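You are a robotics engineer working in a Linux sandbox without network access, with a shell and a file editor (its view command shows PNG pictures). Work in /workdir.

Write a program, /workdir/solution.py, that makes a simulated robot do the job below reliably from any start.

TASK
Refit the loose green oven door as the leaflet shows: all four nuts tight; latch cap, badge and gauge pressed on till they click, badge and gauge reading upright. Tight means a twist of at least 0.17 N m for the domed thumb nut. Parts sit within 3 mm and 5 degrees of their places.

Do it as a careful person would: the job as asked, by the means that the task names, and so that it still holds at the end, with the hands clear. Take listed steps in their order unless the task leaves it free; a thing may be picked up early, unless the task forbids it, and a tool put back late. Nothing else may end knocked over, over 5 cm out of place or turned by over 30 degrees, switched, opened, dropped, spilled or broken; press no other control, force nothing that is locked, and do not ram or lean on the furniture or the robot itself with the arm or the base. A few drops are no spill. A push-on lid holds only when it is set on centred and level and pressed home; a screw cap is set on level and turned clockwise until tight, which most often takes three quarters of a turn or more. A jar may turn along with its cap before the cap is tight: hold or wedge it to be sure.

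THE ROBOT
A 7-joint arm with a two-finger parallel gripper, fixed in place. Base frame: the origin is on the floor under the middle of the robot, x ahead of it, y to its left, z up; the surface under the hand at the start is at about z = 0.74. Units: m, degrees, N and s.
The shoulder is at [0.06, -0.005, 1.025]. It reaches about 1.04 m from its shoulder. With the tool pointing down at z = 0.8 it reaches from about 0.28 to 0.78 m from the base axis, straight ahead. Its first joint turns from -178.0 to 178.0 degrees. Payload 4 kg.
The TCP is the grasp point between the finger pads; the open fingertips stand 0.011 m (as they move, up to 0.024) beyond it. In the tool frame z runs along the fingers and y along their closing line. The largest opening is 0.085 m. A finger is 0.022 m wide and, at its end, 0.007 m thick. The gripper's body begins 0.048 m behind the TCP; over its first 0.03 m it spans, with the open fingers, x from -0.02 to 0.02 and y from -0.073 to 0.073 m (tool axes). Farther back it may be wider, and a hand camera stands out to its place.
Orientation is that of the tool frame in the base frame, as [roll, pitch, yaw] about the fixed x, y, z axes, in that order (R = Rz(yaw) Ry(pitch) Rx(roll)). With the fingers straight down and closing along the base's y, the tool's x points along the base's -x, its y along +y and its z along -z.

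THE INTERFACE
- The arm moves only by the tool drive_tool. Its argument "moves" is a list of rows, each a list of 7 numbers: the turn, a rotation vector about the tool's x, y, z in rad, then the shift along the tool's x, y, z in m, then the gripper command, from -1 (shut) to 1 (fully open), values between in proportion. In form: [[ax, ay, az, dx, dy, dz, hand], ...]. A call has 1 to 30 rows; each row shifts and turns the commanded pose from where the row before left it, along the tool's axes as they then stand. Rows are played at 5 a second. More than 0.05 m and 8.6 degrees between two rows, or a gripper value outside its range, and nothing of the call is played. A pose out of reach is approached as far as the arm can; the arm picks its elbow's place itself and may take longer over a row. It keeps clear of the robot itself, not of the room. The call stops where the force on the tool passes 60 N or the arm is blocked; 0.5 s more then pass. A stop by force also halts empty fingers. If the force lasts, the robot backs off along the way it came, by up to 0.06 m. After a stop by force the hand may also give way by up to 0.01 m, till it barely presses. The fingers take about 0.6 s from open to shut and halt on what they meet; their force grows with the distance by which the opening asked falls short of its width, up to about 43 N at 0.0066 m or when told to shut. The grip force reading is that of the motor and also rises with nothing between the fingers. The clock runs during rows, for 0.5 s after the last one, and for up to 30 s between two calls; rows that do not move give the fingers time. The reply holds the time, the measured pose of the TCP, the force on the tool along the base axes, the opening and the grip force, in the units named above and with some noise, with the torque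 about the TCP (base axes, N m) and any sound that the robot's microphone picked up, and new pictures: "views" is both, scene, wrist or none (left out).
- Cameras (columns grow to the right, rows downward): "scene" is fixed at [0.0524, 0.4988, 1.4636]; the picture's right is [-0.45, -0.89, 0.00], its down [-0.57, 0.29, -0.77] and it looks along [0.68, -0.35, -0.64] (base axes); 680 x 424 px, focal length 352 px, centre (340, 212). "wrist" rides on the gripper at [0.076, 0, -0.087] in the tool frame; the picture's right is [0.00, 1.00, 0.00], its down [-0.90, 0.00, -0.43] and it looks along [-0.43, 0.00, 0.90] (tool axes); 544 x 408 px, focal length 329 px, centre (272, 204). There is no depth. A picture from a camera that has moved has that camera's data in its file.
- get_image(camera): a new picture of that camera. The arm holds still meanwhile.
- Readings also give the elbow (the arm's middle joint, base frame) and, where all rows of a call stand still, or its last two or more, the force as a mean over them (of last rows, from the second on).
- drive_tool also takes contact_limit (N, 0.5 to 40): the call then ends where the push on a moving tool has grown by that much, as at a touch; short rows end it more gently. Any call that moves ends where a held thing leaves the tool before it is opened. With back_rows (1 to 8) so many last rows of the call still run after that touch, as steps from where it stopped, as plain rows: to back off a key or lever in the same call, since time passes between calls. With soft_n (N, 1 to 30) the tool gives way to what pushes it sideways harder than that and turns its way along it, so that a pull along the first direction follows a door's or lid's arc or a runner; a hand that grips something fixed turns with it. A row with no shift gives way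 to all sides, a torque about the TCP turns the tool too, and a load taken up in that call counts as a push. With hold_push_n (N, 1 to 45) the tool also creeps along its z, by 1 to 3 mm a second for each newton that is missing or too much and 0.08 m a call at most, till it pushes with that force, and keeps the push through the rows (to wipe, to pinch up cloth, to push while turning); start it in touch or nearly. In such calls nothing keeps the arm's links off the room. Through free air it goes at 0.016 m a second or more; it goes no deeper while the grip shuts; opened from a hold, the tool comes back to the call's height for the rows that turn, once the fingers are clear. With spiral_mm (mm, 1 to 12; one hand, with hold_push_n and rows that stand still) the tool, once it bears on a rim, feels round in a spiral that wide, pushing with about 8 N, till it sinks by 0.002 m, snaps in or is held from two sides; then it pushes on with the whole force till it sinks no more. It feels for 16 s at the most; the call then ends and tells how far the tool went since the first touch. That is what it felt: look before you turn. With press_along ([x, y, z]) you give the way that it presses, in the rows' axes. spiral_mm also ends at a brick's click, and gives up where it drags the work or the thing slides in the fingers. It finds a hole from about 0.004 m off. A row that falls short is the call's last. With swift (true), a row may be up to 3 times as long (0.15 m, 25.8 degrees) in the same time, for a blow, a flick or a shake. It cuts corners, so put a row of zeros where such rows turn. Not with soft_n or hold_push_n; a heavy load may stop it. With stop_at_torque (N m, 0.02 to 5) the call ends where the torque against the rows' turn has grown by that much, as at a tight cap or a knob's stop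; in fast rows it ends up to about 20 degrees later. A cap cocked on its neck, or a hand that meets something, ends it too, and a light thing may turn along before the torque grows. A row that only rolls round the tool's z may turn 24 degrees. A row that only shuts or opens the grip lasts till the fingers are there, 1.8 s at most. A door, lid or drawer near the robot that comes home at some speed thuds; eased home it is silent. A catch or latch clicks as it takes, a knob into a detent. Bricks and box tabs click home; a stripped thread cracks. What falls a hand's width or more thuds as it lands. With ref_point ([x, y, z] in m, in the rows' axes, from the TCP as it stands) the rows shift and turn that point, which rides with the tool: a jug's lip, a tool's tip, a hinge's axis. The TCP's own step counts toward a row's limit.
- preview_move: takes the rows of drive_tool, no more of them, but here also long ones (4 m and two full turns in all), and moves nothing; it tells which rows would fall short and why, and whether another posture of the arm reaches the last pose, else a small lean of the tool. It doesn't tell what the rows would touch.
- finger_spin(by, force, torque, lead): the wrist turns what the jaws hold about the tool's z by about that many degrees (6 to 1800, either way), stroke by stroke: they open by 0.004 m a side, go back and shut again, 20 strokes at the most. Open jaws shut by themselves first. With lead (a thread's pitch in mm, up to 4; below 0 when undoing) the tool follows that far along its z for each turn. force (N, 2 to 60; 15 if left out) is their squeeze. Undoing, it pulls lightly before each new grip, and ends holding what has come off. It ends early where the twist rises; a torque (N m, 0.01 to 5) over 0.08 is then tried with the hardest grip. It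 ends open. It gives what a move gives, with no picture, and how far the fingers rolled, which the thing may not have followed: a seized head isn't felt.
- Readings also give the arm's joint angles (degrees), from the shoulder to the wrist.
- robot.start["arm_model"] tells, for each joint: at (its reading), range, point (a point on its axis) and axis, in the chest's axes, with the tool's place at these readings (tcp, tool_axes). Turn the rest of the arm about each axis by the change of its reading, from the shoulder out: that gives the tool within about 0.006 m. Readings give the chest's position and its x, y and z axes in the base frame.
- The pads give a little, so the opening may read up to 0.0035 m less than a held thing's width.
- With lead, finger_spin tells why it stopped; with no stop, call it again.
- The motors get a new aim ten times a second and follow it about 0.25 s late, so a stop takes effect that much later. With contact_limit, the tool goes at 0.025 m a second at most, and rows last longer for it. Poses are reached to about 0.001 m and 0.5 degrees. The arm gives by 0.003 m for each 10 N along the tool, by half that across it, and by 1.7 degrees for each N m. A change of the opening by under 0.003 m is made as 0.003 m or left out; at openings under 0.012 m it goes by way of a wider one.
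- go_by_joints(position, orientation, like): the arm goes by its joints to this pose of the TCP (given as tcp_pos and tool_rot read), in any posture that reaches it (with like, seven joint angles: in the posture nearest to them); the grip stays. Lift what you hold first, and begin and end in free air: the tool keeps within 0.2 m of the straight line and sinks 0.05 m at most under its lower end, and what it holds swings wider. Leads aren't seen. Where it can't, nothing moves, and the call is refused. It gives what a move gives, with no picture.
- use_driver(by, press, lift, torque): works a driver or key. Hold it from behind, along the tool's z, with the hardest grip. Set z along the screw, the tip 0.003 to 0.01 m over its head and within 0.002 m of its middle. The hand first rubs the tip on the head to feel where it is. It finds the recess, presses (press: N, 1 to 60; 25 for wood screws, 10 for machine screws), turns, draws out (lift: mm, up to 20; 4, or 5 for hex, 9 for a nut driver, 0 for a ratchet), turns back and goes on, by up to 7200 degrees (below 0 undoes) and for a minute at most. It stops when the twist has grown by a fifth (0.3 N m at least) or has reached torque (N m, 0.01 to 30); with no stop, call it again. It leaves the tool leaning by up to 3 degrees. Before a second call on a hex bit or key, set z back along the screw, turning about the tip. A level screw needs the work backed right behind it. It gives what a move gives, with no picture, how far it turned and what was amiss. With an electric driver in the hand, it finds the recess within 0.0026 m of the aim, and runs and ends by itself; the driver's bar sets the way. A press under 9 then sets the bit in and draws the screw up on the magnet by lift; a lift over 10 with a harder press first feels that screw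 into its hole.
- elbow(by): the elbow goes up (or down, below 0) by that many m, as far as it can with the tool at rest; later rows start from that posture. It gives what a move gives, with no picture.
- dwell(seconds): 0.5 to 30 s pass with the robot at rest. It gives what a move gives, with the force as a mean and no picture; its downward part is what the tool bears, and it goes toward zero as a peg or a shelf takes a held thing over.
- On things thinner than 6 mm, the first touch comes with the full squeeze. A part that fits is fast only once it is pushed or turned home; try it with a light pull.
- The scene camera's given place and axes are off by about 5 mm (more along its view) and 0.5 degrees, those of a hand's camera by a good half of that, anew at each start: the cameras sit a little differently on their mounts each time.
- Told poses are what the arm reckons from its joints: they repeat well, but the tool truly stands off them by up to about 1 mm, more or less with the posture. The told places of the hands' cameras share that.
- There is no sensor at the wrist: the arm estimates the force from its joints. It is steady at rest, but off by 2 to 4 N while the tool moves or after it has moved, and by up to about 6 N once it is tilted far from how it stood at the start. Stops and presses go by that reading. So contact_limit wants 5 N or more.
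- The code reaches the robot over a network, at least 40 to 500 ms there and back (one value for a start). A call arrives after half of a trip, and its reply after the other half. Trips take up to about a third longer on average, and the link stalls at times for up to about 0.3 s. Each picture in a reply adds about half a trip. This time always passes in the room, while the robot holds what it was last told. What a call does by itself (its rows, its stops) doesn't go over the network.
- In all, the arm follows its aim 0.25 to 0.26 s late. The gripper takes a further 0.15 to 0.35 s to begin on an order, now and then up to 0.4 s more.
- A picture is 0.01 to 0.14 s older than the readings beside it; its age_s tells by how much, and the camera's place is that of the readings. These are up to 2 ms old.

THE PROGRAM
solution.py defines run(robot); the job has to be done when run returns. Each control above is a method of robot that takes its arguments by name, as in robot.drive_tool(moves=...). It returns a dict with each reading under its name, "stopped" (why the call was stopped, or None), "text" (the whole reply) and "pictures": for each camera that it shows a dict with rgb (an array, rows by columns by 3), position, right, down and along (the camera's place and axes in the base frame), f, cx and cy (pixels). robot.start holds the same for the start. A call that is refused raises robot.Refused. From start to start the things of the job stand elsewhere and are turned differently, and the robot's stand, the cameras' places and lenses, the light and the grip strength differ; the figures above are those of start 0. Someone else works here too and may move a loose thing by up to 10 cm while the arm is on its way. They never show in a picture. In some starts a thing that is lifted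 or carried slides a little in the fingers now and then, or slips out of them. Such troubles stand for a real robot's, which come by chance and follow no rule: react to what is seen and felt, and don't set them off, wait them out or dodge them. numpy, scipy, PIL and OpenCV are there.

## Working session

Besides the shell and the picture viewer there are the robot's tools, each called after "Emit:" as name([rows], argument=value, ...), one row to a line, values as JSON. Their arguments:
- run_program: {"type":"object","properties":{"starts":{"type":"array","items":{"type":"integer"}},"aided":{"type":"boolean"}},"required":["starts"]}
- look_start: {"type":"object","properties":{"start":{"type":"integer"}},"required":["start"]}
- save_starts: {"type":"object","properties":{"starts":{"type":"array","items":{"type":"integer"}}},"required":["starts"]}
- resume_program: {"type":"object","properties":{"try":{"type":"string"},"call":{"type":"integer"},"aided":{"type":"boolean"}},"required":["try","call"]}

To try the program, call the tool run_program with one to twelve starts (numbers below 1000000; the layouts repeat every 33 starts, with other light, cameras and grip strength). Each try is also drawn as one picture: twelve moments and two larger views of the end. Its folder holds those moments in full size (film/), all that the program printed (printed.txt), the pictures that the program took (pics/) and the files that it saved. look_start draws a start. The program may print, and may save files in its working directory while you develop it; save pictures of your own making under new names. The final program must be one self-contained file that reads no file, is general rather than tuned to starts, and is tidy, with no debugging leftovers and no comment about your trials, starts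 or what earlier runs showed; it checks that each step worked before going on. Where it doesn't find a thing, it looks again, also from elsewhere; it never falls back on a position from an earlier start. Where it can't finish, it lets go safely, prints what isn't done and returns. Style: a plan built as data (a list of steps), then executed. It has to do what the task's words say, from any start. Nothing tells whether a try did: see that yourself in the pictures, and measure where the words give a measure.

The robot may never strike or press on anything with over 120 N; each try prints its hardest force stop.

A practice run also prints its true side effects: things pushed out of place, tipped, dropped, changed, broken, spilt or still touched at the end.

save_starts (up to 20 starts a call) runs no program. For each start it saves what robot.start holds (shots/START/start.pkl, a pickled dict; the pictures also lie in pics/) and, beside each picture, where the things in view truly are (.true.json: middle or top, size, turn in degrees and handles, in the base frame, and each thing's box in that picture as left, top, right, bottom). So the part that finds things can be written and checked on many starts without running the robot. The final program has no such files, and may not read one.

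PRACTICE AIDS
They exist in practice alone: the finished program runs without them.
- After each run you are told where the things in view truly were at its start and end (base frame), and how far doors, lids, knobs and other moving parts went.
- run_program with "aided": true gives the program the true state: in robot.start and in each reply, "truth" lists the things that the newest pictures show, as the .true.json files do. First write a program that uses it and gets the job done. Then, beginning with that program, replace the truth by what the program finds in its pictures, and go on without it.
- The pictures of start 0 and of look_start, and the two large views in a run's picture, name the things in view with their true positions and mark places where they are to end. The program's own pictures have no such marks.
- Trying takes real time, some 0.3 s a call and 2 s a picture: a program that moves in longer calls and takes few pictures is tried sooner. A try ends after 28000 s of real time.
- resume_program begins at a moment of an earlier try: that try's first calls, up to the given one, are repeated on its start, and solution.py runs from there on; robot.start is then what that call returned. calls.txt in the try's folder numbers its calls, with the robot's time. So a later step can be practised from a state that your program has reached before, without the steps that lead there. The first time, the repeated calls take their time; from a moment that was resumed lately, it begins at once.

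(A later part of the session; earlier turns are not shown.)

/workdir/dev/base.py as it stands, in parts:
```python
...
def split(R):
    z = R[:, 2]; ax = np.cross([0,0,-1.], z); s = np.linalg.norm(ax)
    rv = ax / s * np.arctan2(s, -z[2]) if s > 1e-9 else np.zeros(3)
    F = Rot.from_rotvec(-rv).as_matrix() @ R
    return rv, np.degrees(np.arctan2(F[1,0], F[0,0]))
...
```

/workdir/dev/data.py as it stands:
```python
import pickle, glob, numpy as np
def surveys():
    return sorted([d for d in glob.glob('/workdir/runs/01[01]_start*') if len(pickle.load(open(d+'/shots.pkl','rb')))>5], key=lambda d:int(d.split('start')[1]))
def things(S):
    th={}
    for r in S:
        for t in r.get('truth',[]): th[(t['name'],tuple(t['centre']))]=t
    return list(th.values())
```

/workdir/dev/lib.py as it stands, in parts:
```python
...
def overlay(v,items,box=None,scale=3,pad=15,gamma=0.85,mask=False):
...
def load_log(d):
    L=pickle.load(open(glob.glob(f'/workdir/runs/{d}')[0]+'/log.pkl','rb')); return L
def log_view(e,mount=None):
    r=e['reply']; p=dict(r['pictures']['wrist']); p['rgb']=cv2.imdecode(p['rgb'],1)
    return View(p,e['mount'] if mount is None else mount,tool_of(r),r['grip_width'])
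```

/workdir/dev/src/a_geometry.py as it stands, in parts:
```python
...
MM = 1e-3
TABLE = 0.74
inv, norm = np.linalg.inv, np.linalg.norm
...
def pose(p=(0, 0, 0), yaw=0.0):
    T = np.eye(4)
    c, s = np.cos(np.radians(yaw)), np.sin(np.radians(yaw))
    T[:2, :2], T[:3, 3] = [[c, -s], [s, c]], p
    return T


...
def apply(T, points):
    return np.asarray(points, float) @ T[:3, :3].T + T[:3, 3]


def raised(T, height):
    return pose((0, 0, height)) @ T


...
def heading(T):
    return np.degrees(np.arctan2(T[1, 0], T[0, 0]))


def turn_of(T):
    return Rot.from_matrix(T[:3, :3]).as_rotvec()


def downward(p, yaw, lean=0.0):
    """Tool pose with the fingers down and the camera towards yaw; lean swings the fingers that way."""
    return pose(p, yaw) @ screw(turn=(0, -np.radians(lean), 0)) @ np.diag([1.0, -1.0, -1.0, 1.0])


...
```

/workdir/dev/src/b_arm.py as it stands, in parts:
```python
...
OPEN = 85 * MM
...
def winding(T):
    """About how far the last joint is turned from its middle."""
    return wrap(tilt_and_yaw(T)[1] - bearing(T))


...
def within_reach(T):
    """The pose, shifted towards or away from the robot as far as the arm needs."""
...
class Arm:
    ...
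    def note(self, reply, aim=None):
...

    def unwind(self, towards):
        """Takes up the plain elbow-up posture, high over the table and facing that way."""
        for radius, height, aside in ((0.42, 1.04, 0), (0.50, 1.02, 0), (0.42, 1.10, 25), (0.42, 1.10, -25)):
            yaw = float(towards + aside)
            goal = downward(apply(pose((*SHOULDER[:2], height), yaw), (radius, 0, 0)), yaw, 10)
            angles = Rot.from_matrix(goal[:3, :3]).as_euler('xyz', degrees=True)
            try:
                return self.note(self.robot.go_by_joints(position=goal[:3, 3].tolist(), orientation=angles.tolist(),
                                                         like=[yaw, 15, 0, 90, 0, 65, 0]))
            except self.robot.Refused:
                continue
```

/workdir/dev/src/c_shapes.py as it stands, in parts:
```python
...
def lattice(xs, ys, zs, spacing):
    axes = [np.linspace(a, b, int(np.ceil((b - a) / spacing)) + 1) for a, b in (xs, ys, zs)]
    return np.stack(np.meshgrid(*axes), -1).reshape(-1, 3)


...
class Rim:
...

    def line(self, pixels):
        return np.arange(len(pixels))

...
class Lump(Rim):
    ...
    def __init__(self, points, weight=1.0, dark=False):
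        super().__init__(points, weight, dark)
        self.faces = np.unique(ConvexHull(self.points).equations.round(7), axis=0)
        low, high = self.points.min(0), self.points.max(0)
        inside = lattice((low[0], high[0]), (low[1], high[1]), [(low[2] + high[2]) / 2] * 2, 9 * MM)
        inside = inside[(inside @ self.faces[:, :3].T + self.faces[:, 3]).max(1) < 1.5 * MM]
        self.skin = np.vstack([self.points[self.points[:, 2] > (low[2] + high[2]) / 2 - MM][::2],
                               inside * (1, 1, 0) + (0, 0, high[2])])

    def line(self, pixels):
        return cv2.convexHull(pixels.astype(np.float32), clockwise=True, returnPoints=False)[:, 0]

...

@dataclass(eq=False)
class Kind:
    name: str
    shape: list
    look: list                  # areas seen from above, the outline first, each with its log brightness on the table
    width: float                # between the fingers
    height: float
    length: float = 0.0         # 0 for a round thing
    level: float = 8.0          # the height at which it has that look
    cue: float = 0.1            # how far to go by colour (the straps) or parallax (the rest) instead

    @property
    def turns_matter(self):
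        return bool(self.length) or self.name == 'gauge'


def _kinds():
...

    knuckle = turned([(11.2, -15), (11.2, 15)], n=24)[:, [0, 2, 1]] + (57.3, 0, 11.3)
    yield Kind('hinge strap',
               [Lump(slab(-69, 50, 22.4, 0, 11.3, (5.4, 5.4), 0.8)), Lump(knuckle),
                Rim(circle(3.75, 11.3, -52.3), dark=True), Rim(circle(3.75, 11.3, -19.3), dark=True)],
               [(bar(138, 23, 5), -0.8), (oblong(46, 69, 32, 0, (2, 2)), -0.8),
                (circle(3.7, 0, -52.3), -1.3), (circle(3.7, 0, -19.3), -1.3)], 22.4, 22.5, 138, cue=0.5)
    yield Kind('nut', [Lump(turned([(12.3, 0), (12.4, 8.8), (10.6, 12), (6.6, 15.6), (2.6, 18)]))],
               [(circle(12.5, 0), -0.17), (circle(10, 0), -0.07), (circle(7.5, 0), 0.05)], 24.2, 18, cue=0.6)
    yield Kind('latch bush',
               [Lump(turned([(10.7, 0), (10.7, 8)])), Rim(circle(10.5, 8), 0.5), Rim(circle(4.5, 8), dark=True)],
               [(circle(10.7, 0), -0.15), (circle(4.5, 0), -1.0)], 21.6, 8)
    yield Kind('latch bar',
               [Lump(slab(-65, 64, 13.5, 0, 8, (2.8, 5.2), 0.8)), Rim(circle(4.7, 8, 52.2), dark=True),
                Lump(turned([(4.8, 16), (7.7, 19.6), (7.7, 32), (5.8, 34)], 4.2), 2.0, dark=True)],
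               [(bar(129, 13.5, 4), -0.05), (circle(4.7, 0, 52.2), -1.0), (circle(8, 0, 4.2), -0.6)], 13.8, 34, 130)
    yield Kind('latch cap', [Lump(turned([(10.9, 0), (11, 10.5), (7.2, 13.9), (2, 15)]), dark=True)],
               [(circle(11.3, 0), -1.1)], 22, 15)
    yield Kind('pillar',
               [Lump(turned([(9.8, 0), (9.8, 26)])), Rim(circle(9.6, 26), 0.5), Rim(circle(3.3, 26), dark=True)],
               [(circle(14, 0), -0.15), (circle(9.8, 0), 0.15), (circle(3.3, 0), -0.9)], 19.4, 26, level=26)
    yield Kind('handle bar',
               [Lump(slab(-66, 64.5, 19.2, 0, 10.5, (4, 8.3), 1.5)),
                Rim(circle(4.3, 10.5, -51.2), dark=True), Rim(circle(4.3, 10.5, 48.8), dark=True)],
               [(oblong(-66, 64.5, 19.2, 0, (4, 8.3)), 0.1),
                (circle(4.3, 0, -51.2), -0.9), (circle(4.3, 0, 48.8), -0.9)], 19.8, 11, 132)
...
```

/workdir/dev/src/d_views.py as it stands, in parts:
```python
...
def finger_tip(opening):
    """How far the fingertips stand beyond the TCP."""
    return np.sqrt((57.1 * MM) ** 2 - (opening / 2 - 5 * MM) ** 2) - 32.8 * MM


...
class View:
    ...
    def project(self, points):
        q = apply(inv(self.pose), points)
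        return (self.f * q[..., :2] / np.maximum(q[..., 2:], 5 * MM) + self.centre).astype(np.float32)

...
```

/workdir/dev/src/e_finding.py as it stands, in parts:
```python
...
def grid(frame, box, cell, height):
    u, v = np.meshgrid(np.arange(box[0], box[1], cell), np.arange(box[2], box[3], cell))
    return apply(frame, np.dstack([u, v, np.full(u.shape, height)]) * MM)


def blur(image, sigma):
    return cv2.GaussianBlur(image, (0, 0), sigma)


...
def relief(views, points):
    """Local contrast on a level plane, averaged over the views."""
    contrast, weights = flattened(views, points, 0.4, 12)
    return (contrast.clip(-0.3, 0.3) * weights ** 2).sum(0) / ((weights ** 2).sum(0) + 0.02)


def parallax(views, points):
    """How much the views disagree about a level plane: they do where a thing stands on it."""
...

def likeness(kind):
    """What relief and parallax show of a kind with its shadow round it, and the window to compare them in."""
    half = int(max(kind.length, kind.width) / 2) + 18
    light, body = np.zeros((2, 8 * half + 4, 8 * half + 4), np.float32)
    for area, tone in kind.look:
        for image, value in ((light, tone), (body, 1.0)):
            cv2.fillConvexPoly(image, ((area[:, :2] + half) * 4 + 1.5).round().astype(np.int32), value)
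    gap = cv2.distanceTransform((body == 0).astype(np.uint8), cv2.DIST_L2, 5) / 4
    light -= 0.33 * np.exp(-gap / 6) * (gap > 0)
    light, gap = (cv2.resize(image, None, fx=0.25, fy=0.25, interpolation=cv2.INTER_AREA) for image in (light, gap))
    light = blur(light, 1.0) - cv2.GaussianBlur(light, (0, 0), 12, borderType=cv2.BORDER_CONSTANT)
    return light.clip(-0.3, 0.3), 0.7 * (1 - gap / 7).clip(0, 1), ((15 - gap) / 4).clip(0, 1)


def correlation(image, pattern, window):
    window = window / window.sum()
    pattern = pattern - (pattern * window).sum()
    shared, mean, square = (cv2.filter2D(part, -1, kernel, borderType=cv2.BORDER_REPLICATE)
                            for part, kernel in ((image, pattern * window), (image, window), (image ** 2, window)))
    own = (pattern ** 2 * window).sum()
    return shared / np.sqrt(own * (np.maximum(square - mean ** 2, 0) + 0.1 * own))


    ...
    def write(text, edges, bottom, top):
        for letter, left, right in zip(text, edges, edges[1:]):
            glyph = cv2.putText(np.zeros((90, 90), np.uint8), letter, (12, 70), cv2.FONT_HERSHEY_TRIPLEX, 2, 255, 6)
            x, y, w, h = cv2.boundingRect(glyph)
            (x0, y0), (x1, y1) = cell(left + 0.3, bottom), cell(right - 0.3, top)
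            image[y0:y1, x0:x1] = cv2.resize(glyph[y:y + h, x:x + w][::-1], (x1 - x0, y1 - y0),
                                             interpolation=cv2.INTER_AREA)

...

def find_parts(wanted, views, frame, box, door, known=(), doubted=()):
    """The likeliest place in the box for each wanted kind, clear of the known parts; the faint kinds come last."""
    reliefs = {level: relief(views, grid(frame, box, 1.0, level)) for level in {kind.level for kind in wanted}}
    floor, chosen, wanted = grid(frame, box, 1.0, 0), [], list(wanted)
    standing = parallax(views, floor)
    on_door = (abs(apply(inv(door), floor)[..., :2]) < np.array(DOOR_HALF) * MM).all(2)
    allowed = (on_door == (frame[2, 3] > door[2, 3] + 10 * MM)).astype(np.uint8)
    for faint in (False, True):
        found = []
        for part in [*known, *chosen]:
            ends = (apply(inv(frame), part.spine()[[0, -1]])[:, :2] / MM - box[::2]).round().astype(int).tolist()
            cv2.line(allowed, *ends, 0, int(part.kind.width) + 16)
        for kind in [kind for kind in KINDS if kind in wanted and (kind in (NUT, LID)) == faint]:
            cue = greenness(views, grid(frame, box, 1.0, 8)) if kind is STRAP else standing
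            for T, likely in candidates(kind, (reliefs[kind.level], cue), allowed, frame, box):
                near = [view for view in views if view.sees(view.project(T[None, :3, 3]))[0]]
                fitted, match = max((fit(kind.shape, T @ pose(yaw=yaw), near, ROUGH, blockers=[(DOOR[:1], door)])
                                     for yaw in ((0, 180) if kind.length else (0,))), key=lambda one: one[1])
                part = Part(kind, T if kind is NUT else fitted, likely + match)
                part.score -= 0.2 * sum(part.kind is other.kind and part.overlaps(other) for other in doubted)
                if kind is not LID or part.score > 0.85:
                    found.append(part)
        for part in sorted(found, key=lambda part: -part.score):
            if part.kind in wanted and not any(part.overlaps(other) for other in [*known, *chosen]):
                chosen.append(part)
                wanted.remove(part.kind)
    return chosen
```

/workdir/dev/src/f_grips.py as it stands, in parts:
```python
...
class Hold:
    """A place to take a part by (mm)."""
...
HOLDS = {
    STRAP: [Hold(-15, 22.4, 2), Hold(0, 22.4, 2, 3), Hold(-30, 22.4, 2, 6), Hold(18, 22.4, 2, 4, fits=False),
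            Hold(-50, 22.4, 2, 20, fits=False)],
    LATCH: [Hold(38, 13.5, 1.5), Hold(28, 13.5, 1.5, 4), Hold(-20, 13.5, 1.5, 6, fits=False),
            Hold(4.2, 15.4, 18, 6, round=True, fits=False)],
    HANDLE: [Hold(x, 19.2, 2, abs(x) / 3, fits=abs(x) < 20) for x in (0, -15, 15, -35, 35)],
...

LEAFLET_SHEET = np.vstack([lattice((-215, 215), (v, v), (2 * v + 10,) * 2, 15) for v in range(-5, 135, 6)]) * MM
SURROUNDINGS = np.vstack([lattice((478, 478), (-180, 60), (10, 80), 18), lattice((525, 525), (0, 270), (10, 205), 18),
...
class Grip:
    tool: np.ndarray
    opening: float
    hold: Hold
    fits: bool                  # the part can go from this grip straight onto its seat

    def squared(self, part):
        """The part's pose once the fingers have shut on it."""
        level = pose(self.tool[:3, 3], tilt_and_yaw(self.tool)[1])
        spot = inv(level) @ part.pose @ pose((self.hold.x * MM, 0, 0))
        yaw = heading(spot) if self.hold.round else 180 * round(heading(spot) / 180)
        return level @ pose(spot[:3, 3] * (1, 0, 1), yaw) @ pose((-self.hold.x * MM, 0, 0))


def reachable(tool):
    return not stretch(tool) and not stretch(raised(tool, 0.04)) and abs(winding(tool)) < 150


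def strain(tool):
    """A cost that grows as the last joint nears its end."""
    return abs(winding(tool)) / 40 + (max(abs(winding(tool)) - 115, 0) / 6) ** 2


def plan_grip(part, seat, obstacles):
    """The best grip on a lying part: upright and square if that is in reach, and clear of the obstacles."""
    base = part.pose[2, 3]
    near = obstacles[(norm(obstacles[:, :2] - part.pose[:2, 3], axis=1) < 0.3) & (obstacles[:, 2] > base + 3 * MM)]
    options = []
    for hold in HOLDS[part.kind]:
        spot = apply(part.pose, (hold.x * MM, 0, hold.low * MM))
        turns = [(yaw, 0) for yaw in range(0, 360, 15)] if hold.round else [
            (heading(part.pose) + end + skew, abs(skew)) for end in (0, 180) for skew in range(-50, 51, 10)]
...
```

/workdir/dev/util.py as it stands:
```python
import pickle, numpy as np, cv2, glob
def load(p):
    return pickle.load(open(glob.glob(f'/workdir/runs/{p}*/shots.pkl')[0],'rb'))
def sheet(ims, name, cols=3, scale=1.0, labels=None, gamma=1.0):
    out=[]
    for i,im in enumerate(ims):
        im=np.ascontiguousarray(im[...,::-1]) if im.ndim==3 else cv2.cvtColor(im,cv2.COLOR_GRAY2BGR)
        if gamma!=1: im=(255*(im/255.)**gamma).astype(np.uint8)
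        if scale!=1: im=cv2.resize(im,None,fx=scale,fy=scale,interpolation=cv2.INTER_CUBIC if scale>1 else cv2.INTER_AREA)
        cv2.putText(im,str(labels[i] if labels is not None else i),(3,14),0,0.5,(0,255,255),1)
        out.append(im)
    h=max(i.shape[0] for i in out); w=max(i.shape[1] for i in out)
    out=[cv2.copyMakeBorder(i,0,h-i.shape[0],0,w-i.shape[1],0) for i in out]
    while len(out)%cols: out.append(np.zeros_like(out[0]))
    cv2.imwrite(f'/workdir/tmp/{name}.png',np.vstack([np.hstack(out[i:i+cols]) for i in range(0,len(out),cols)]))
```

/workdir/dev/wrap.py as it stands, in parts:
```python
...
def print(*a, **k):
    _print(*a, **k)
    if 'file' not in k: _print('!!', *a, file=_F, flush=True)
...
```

View /workdir/tmp/a.png

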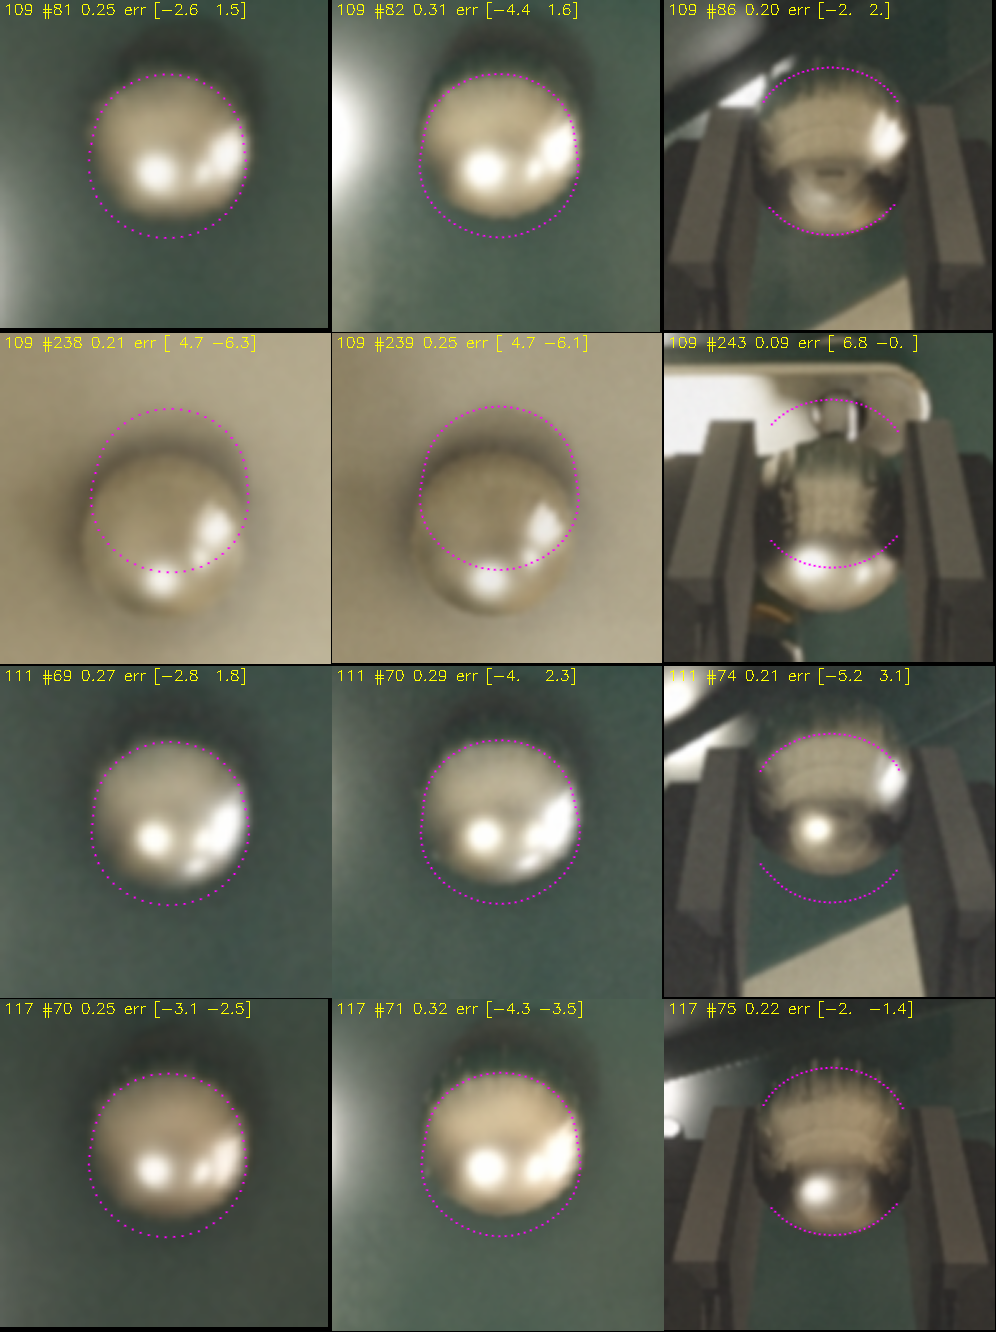

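```bash
cd /workdir/dev; cat > t_v.py <<'E'
from lib import *
ims=[];lab=[]
for s in (131,106,114,121):
    L=load_log(f'013_start{s}')
    j=[k for k,e in enumerate(L) if e.get('step')==6 and e.get('fits') and e['fits'][0][1][2,3]>0.76][0]
    e=L[j]; v=log_view(e); who,T,U,m=e['fits'][0]
    c=v.project(apply(U,[(0,0,0.009)]))[0]; r=v.f*0.035/norm(v.pose[:3,3]-U[:3,3])
    ims.append(overlay(v,[(CAP.shape,U)],box=np.r_[c-r,c+r],scale=260/(2*r))); lab.append('%d #%d %.2f'%(s,j,m))
L=load_log('013_start104')
for j in (125,126,127,128):
    e=L[j]; v=log_view(e); p=apply(e['door'],(-0.356,0.078,0.01)); c=v.project(p[None])[0]; r=v.f*0.05/norm(v.pose[:3,3]-p)
    ims.append(overlay(v,[],box=np.r_[c-r,c+r],scale=260/(2*r))); lab.append('104 #%d'%j)
sheet(ims,'a',cols=4,labels=lab)
E
python t_v.py; cd ..; cat runs/013_*/log.txt | grep "fit sight_door" | awk '{print $3}' | sort -n | tr '\n' ' ' | cut -c1-200; echo; python - <<'E'
import glob,re,collections
R=collections.defaultdict(list); I=collections.defaultdict(list)
for f in glob.glob('/workdir/runs/013*/log.txt'):
    best=None
    for l in open(f):
        if l.startswith('=='): k=int(l.split()[1]); k={1:0,3:2,10:2,11:2,8:7}.get(k,k)
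        if 'fit recognise' in l: best=max(best or 0,float(l.split()[2]))
        elif best is not None and l.startswith('  #'): R[k].append(best); best=None
        if 'fit inspect' in l:
            n=[float(x) for x in re.findall(r'-?\d+\.\d+',l)]; I[k].append((n[0],round((n[1]**2+n[2]**2)**.5,1),abs(n[6])))
for k in sorted(R):
    v=sorted(R[k]); print(k,'rec',len(v),v[:9],v[len(v)//2], '| insp m',sorted(i[0] for i in I[k])[:3],'off',sorted(i[1] for i in I[k])[-3:],'yaw',max(i[2] for i in I[k]))
E
```

```text
0.23 0.24 0.25 0.29 0.35 0.35 0.36 0.36 0.36 0.36 0.37 0.37 0.37 0.38 0.39 0.39 0.39 0.40 0.40 0.40 0.40 0.40 0.40 0.41 0.41 0.41 0.41 0.41 0.41 0.41 0.41 0.41 0.42 0.42 0.42 0.42 0.42 0.42 0.42 0.43 

0 rec 68 [0.37, 0.39, 0.39, 0.4, 0.42, 0.42, 0.43, 0.44, 0.44] 0.57 | insp m [0.42, 0.43, 0.44] off [1.5, 1.6, 1.6] yaw 0.9
2 rec 95 [0.08, 0.11, 0.14, 0.2, 0.21, 0.23, 0.24, 0.24, 0.25] 0.3 | insp m [0.11, 0.23, 0.24] off [4.3, 4.4, 4.5] yaw 0.2
4 rec 30 [0.42, 0.46, 0.47, 0.47, 0.47, 0.48, 0.49, 0.49, 0.5] 0.51 | insp m [0.41, 0.42, 0.42] off [1.2, 1.2, 1.7] yaw 0.2
5 rec 32 [0.16, 0.18, 0.44, 0.51, 0.52, 0.54, 0.54, 0.55, 0.55] 0.58 | insp m [0.46, 0.47, 0.48] off [1.2, 1.5, 1.8] yaw 0.6
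6 rec 52 [0.05, 0.07, 0.08, 0.08, 0.08, 0.09, 0.09, 0.09, 0.09] 0.17 | insp m [0.18, 0.19, 0.19] off [1.5, 1.6, 1.7] yaw 0.2
7 rec 57 [0.07, 0.09, 0.1, 0.14, 0.15, 0.19, 0.19, 0.2, 0.2] 0.45 | insp m [0.36, 0.37, 0.37] off [1.3, 1.3, 1.4] yaw 0.2
9 rec 24 [0.53, 0.53, 0.53, 0.54, 0.56, 0.57, 0.58, 0.59, 0.61] 0.63 | insp m [0.52, 0.55, 0.6] off [1.1, 1.3, 1.3] yaw 0.7
12 rec 12 [0.42, 0.47, 0.48, 0.48, 0.49, 0.5, 0.5, 0.51, 0.51] 0.5 | insp m [0.52, 0.52, 0.54] off [0.7, 0.9, 1.3] yaw 0.3
13 rec 18 [0.64, 0.64, 0.65, 0.67, 0.67, 0.67, 0.67, 0.68, 0.68] 0.69 | insp m [0.69, 0.69, 0.7] off [1.1, 1.1, 1.2] yaw 0.3
```

View /workdir/tmp/a.png

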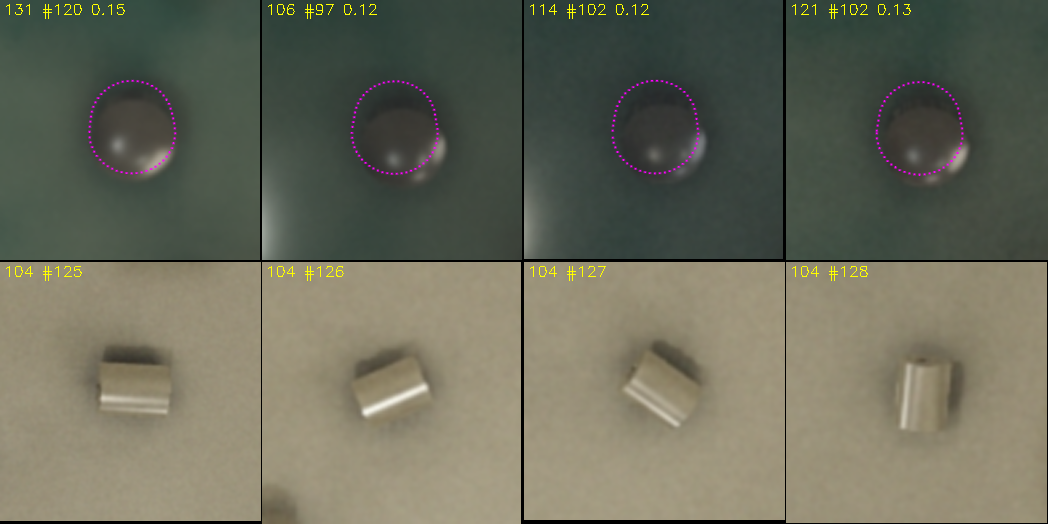

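```bash
cd /workdir; for s in 106 121 114; do grep -B2 '^!!' runs/013_start$s/log.txt | grep -B2 -E "falls short|force|blocked" | grep '#' | sed "s/{'views': 'wrist'}//" | cut -c1-110 | awk 'NR%2==0' | head -5; done; python - <<'E'
import glob,re
for f in sorted(glob.glob('/workdir/runs/013*/log.txt')):
    T=open(f).read().split('\n'); out=[]; k=None; j3=[]
    for l in T:
        if l.startswith('=='): k=int(l.split()[1])
        m=re.search(r"J \[(.*?)\]",l)
        if m: j3.append(abs(int(m.group(1).split(',')[2])))
        if "['set_on']" in l and 'spiral' in l: out.append('sp%d'%k)
        elif "['set_on']" in l and 'hold_push' in l and k not in (2,3,10,11): out.append('b%d'%k)
        if 'snap' in l: out.append('snap%d:%s%s'%(k,re.search(r"hold_push_n': (\d+)",l).group(1) if 'hold_push' in l else '?','t' if ' w 0.0' in l else ''))
    print(f[-16:-8],max(j3),' '.join(out))
E
```

```text
  #201 670s ['grasp'] 2 uvz [185.9, 208.7, 138.5] F [-28, 2, 37] w 85.3 J [-29, 70, 13, 24, -33, 108, -43]  
  #222 734s ['grasp'] 17 uvz [-56.1, 261.9, 150.8] F [-4, -1, 2] w 85.6 J [6, 34, 3, 104, 0, 7, -3] stopped in
  #227 742s ['grasp'] 2 uvz [-56.7, 273.6, 127.6] F [-27, 4, 37] w 88.0 J [5, 38, 3, 101, 0, 6, -3]  {'stops s
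  #268 869s ['grasp'] 18 uvz [-87.7, 243.2, 135.9] F [-1, 0, 0] w 85.3 J [10, 35, 2, 116, -18, -17, 11] stoppe
  #171 483s ['grasp'] 2 uvz [425.5, 145.8, 130.6] F [-8, 0, 46] w 79.7 J [-41, 56, -7, 48, 6, 75, 20]  
  #178 492s ['grasp'] 2 uvz [425.7, 147.6, 131.6] F [-3, 6, 18] w 85.1 J [-41, 56, -7, 49, 6, 75, 21]  
  #185 501s ['grasp'] 2 uvz [425.5, 146.6, 129.4] F [-3, 4, 11] w 85.1 J [-41, 56, -6, 49, 6, 74, 21]  
  #224 612s ['grasp'] 2 uvz [453.4, 138.0, 141.1] F [-1, 1, 3] w 85.1 J [-42, 56, -6, 46, 7, 76, 37] stopped i
  #238 690s ['grasp'] 2 uvz [-44.7, 252.7, 146.0] F [-7, -1, 6] w 85.6 J [-5, 35, -1, 96, -4, 23, 8] stopped i
  #244 698s ['grasp'] 2 uvz [-44.2, 251.6, 150.2] F [-6, -2, 6] w 86.7 J [-5, 35, -1, 96, -4, 23, 8] stopped i
start104 73 b1 snap6:22
start106 60 b1 sp1 sp3
start108 44 snap6:30 snap12:30t snap13:30
start109 97 b0 sp2 sp3 b6 snap6:22 b9 sp9 b9 sp9 sp11 snap12:22 snap13:38t
start111 71 b1 sp1 sp3 snap6:22 snap12:30 snap13:30t
start112 79 snap6:30 snap12:45t snap13:22
start114 75 
start117 53 b1 sp3 snap6:22 snap12:22 snap13:22
start121 67 
start124 56 snap6:14 snap12:45t snap13:30
start129 59 sp2 snap6:22
start131 45 
```

```bash
cd /workdir/dev; cat > ed.py <<'E'
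class Ed:
    def __init__(self,p): self.p='/workdir/dev/src/'+p; self.s=open(self.p).read()
    def rep(self,a,b,n=1):
        c=self.s.count(a); assert c==n or (n==0 and c),(a,c); self.s=self.s.replace(a,b); return self
    def between(self,a,b,new):
        assert self.s.count(a)==1,(a,self.s.count(a))
        i=self.s.index(a); j=self.s.index(b,i+1) if b else len(self.s); self.s=self.s[:i]+new+self.s[j:]; return self
    def save(self): open(self.p,'w').write(self.s)
E
python - <<'E'
from ed import Ed
e=Ed('c_shapes.py')
e.between("        low, high = self.points.min(0), self.points.max(0)\n","    def line(self, pixels):\n        return cv2",'''        low, high = self.points.min(0), self.points.max(0)
        skin = lattice((low[0], high[0]), (low[1], high[1]), (0, 0), 4.5 * MM)
        roof = self.faces[self.faces[:, 2] > 0.05]
        skin[:, 2] = (-(skin @ roof[:, :3].T + roof[:, 3]) / roof[:, 2]).min(1)
        self.skin = np.vstack([skin[(skin @ self.faces[:, :3].T + self.faces[:, 3]).max(1) < 0.5 * MM],
                               self.points[self.points[:, 2] > (low[2] + high[2]) / 2 - MM][::2]])

''')
e.rep('''    cue: float = 0.1            # how far to go by colour (the straps) or parallax (the rest) instead
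''','''    cue: float = 0.1            # how far to go by colour (the straps) or parallax (the rest) instead
    domed: bool = False         # glossy and without edges: the fingers find its middle better than the camera
''')
e.rep("24.2, 18, cue=0.6)","24.2, 18,\n               cue=0.6, domed=True)").rep("-1.1)], 22, 15)","-1.1)], 22, 15, domed=True)")
e.save()

e=Ed('b_arm.py')
e.rep('''    def unwind(self''','''    def lift_elbow(self):
        if abs(self.reply['joint angles'][2]) > 30:
            self.note(self.robot.elbow(by=0.2))

    def unwind(self''')
e.save()

e=Ed('e_finding.py')
e.rep('''def blur(image''','''def within(frame, box, points):
    x, y, _ = np.moveaxis(apply(inv(frame), points), -1, 0) / MM
    return (box[0] < x) & (x < box[1]) & (box[2] < y) & (y < box[3])


def blur(image''')
e.between("def likeness(kind):","def correlation(",'''def likeness(kind, ground):
    """What relief and a cue show of a kind with its shadow on a ground that bright, and the window for them."""
    half = int(max(kind.length, kind.width) / 2) + 18
    light, body = np.zeros((2, 8 * half + 4, 8 * half + 4), np.float32)
    for area, tone in kind.look:
        for image, value in ((light, tone - ground), (body, 1.0)):
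            cv2.fillConvexPoly(image, ((area[:, :2] + half) * 4 + 1.5).round().astype(np.int32), value)
    gap = cv2.distanceTransform((body == 0).astype(np.uint8), cv2.DIST_L2, 5) / 4
    light -= 0.33 * np.exp(-gap / 6) * (gap > 0)
    light, gap = (cv2.resize(image, None, fx=0.25, fy=0.25, interpolation=cv2.INTER_AREA) for image in (light, gap))
    light = blur(light, 1.0) - cv2.GaussianBlur(light, (0, 0), 12, borderType=cv2.BORDER_CONSTANT)
    return light.clip(-0.3, 0.3), 0.7 * (1 - gap / 7).clip(0, 1), ((15 - gap) / 4).clip(0, 1)


''')
e.rep("likeness(kind)\n","likeness(kind, 0.0)\n")
e.between("def find_parts(","    for faint in",'''def find_parts(wanted, views, frame, box, door, free, known=(), doubted=()):
    """The likeliest free place in the box for each wanted kind, clear of the known parts; faint kinds come last."""
    reliefs = {level: relief(views, grid(frame, box, 1.0, level)) for level in {kind.level for kind in wanted}}
    floor, chosen, wanted = grid(frame, box, 1.0, 0), [], list(wanted)
    standing, allowed = parallax(views, floor), free(floor).astype(np.uint8)
''')
e.rep('''                if kind is not LID or part.score > 0.85:
                    found.append(part)
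''','''                if part.score > (0.5 if kind is NUT else 0.85 if kind is LID else 0.7):
                    found.append(part)
''')
e.save()

e=Ed('f_grips.py')
e.rep('''    STRAP: [Hold(-15, 22.4, 2), Hold(0, 22.4, 2, 3), Hold(-30, 22.4, 2, 6), Hold(18, 22.4, 2, 4, fits=False),
            Hold(-50, 22.4, 2, 20, fits=False)],''','''    STRAP: [Hold(-4, 22.4, 2), Hold(-16, 22.4, 2, 4), Hold(8, 22.4, 2, 4), Hold(24, 22.4, 2, 4, fits=False),
            Hold(-30, 22.4, 2, 15, fits=False)],''')
e.between("LEAFLET_SHEET =","@dataclass\nclass Grip",'''# What stands about (mm): the leaflet in its own frame; the model kitchen's walls and units and the room's wall.
LEAFLET_FOOT = (-216, 216, -6, 260)
LEAFLET_SHEET = np.vstack([lattice((-213, 213), (v, v), (2 * v + 8,) * 2, 14) for v in range(-4, 135, 5)]) * MM
NEIGHBOURS = [(406, 560, 132, 151, 204), (436, 560, 88, 104, 140), (441, 560, 73, 160, 27), (474, 540, -180, -35, 76),
              (-480, 480, 372, 372, 430)]
SURROUNDINGS = np.vstack([lattice(box[:2], box[2:4], (5, box[4]), 19) for box in NEIGHBOURS]) * MM


def clearance(tool, width, opening, points, load=()):
    """The least distance from the points to the fingers, the hand, its camera, the wrist and a load's box (mm)."""
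    y, tip = opening / 2 / MM, finger_tip(width) / MM
    boxes = np.array([(-11, 11, y + 7.5, tip - 38, tip), (-9, 9, y + 12, tip - 40, tip - 10),
                      (-13, 13, y + 20, tip - 50, tip - 25), (-20, 20, y + 28, -70, tip - 39),
                      (-38, 38, max(y + 31, 62), -100, -62), (0, 95, 48, -120, -72), (-50, 50, 50, -360, -95), *load])
    x, y, z = apply(inv(tool), points[norm(points[:, :2] - tool[:2, 3], axis=1) < 0.27]).T[..., None] / MM
    beyond = np.array([np.maximum(boxes[:, 0] - x, x - boxes[:, 1]), abs(y) - boxes[:, 2],
                       np.maximum(boxes[:, 3] - z, z - boxes[:, 4])])
    return (norm(beyond.clip(0), axis=0) + beyond.max(0).clip(None, 0)).min(initial=100.0)


''')
e.rep('''    fits: bool                  # the part can go from this grip straight onto its seat
''','''    fits: bool                  # the part can go from this grip straight onto its seat
    swing: float = 0.0          # a first shut, then this turn and a second shut, bring a domed part to the middle
''')
e.between("def plan_grip(",None,'''def grips(part, seat):
    """All the grips on a lying part that are in reach, each with its cost."""
    for hold in HOLDS[part.kind]:
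        turns = [(yaw, 0) for yaw in range(0, 360, 15)] if hold.round else [
            (heading(part.pose) + end + skew, abs(skew)) for end in (0, 180) for skew in range(-40, 41, 10)]
        for (yaw, skew), lean, higher in itertools.product(turns, [0, *range(-35, -5, 5), *range(10, 46, 5)], (0, 3)):
            tilt = np.radians(lean)
            low = hold.low + higher + (11 - 9 * abs(np.sin(2 * tilt))) * abs(np.sin(tilt))
            tool = (downward(apply(part.pose, (hold.x * MM, 0, low * MM)), yaw, lean)
                    @ pose((9 * MM * np.sin(2 * tilt), 0, -finger_tip(hold.width * MM))))
            if not reachable(tool):
                continue
            fits = hold.fits and not (lean or skew or higher)
            cost = hold.cost + abs(lean) / 2 + skew + 3 * higher + strain(tool)
            if fits and part.kind.turns_matter:
                seated = seat @ inv(part.pose) @ tool
                fits, cost = reachable(seated), cost + min(strain(seated), 30)
            span = (hold.width + 22 * np.sin(np.radians(skew))) / np.cos(np.radians(skew))
            if fits and part.kind.domed:
                fits, swing = False, 90 * np.sign(winding(tool) or 1)
                yield cost, Grip(tool, (span + 20) * MM, hold, True, swing)
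            for margin, extra in ((18, 0), (11, 8), (6, 20)):
                yield cost + extra + 30 * (not fits), Grip(tool, min((span + margin) * MM, OPEN), hold, fits)


def plan_grip(part, seat, obstacles, failed=()):
    """The best grip on a lying part: upright and square if it can be, clear of obstacles, unlike those that failed."""
    obstacles = obstacles[(norm(obstacles[:, :2] - part.pose[:2, 3], axis=1) < 0.25)
                          & (obstacles[:, 2] > part.pose[2, 3] + 3 * MM)]
    tall, best = obstacles[obstacles[:, 2] > TABLE + 0.1], (np.inf, None)
    for cost, grip in sorted(grips(part, seat), key=lambda option: option[0]):
        if cost >= best[0]:
            break
        room = min(clearance(grip.tool @ pose(yaw=yaw), grip.hold.width * MM, grip.opening, obstacles)
                   for yaw in {0, grip.swing / 3, grip.swing * 2 / 3, grip.swing})
        overhead = min(clearance(within_reach(raised(grip.tool, up)), OPEN, OPEN, tall) for up in (0, 0.04, 0.1))
        cost += max(14 - room, 0) + 15 * max(2.5 - room, 0) + 3 * max(15 - overhead, 0)
        cost += 40 * sum(norm(miss[:3, 3]) < 10 * MM and norm(turn_of(miss)) < 0.3 for miss in inv(grip.tool) @ failed)
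        if room > -6 and overhead > 2 and cost < best[0]:
            best = cost, grip
    return best[1]
''')
e.rep("failed=()):","failed):")
e.rep("for miss in inv(grip.tool) @ failed)","\n                         for miss in (inv(grip.tool) @ tool for tool in failed))").rep("< 0.3 \n","< 0.3\n")
e.save()
E
grep -n "np.sin(2 \* tilt) \* np.sin(tilt)" -r src; python - <<'E'
import numpy as np
for l in (-35,-20,20,45):
    t=np.radians(l); print(11*(abs(np.sin(t))-9/11*np.sin(2*t)*np.sin(t)), (11-9*abs(np.sin(2*t)))*abs(np.sin(t)))
E
```

```text
1.4584708975997007 1.458470897599701
1.7836047830457682 1.7836047830457684
1.7836047830457682 1.7836047830457684
1.414213562373094 1.414213562373095
```

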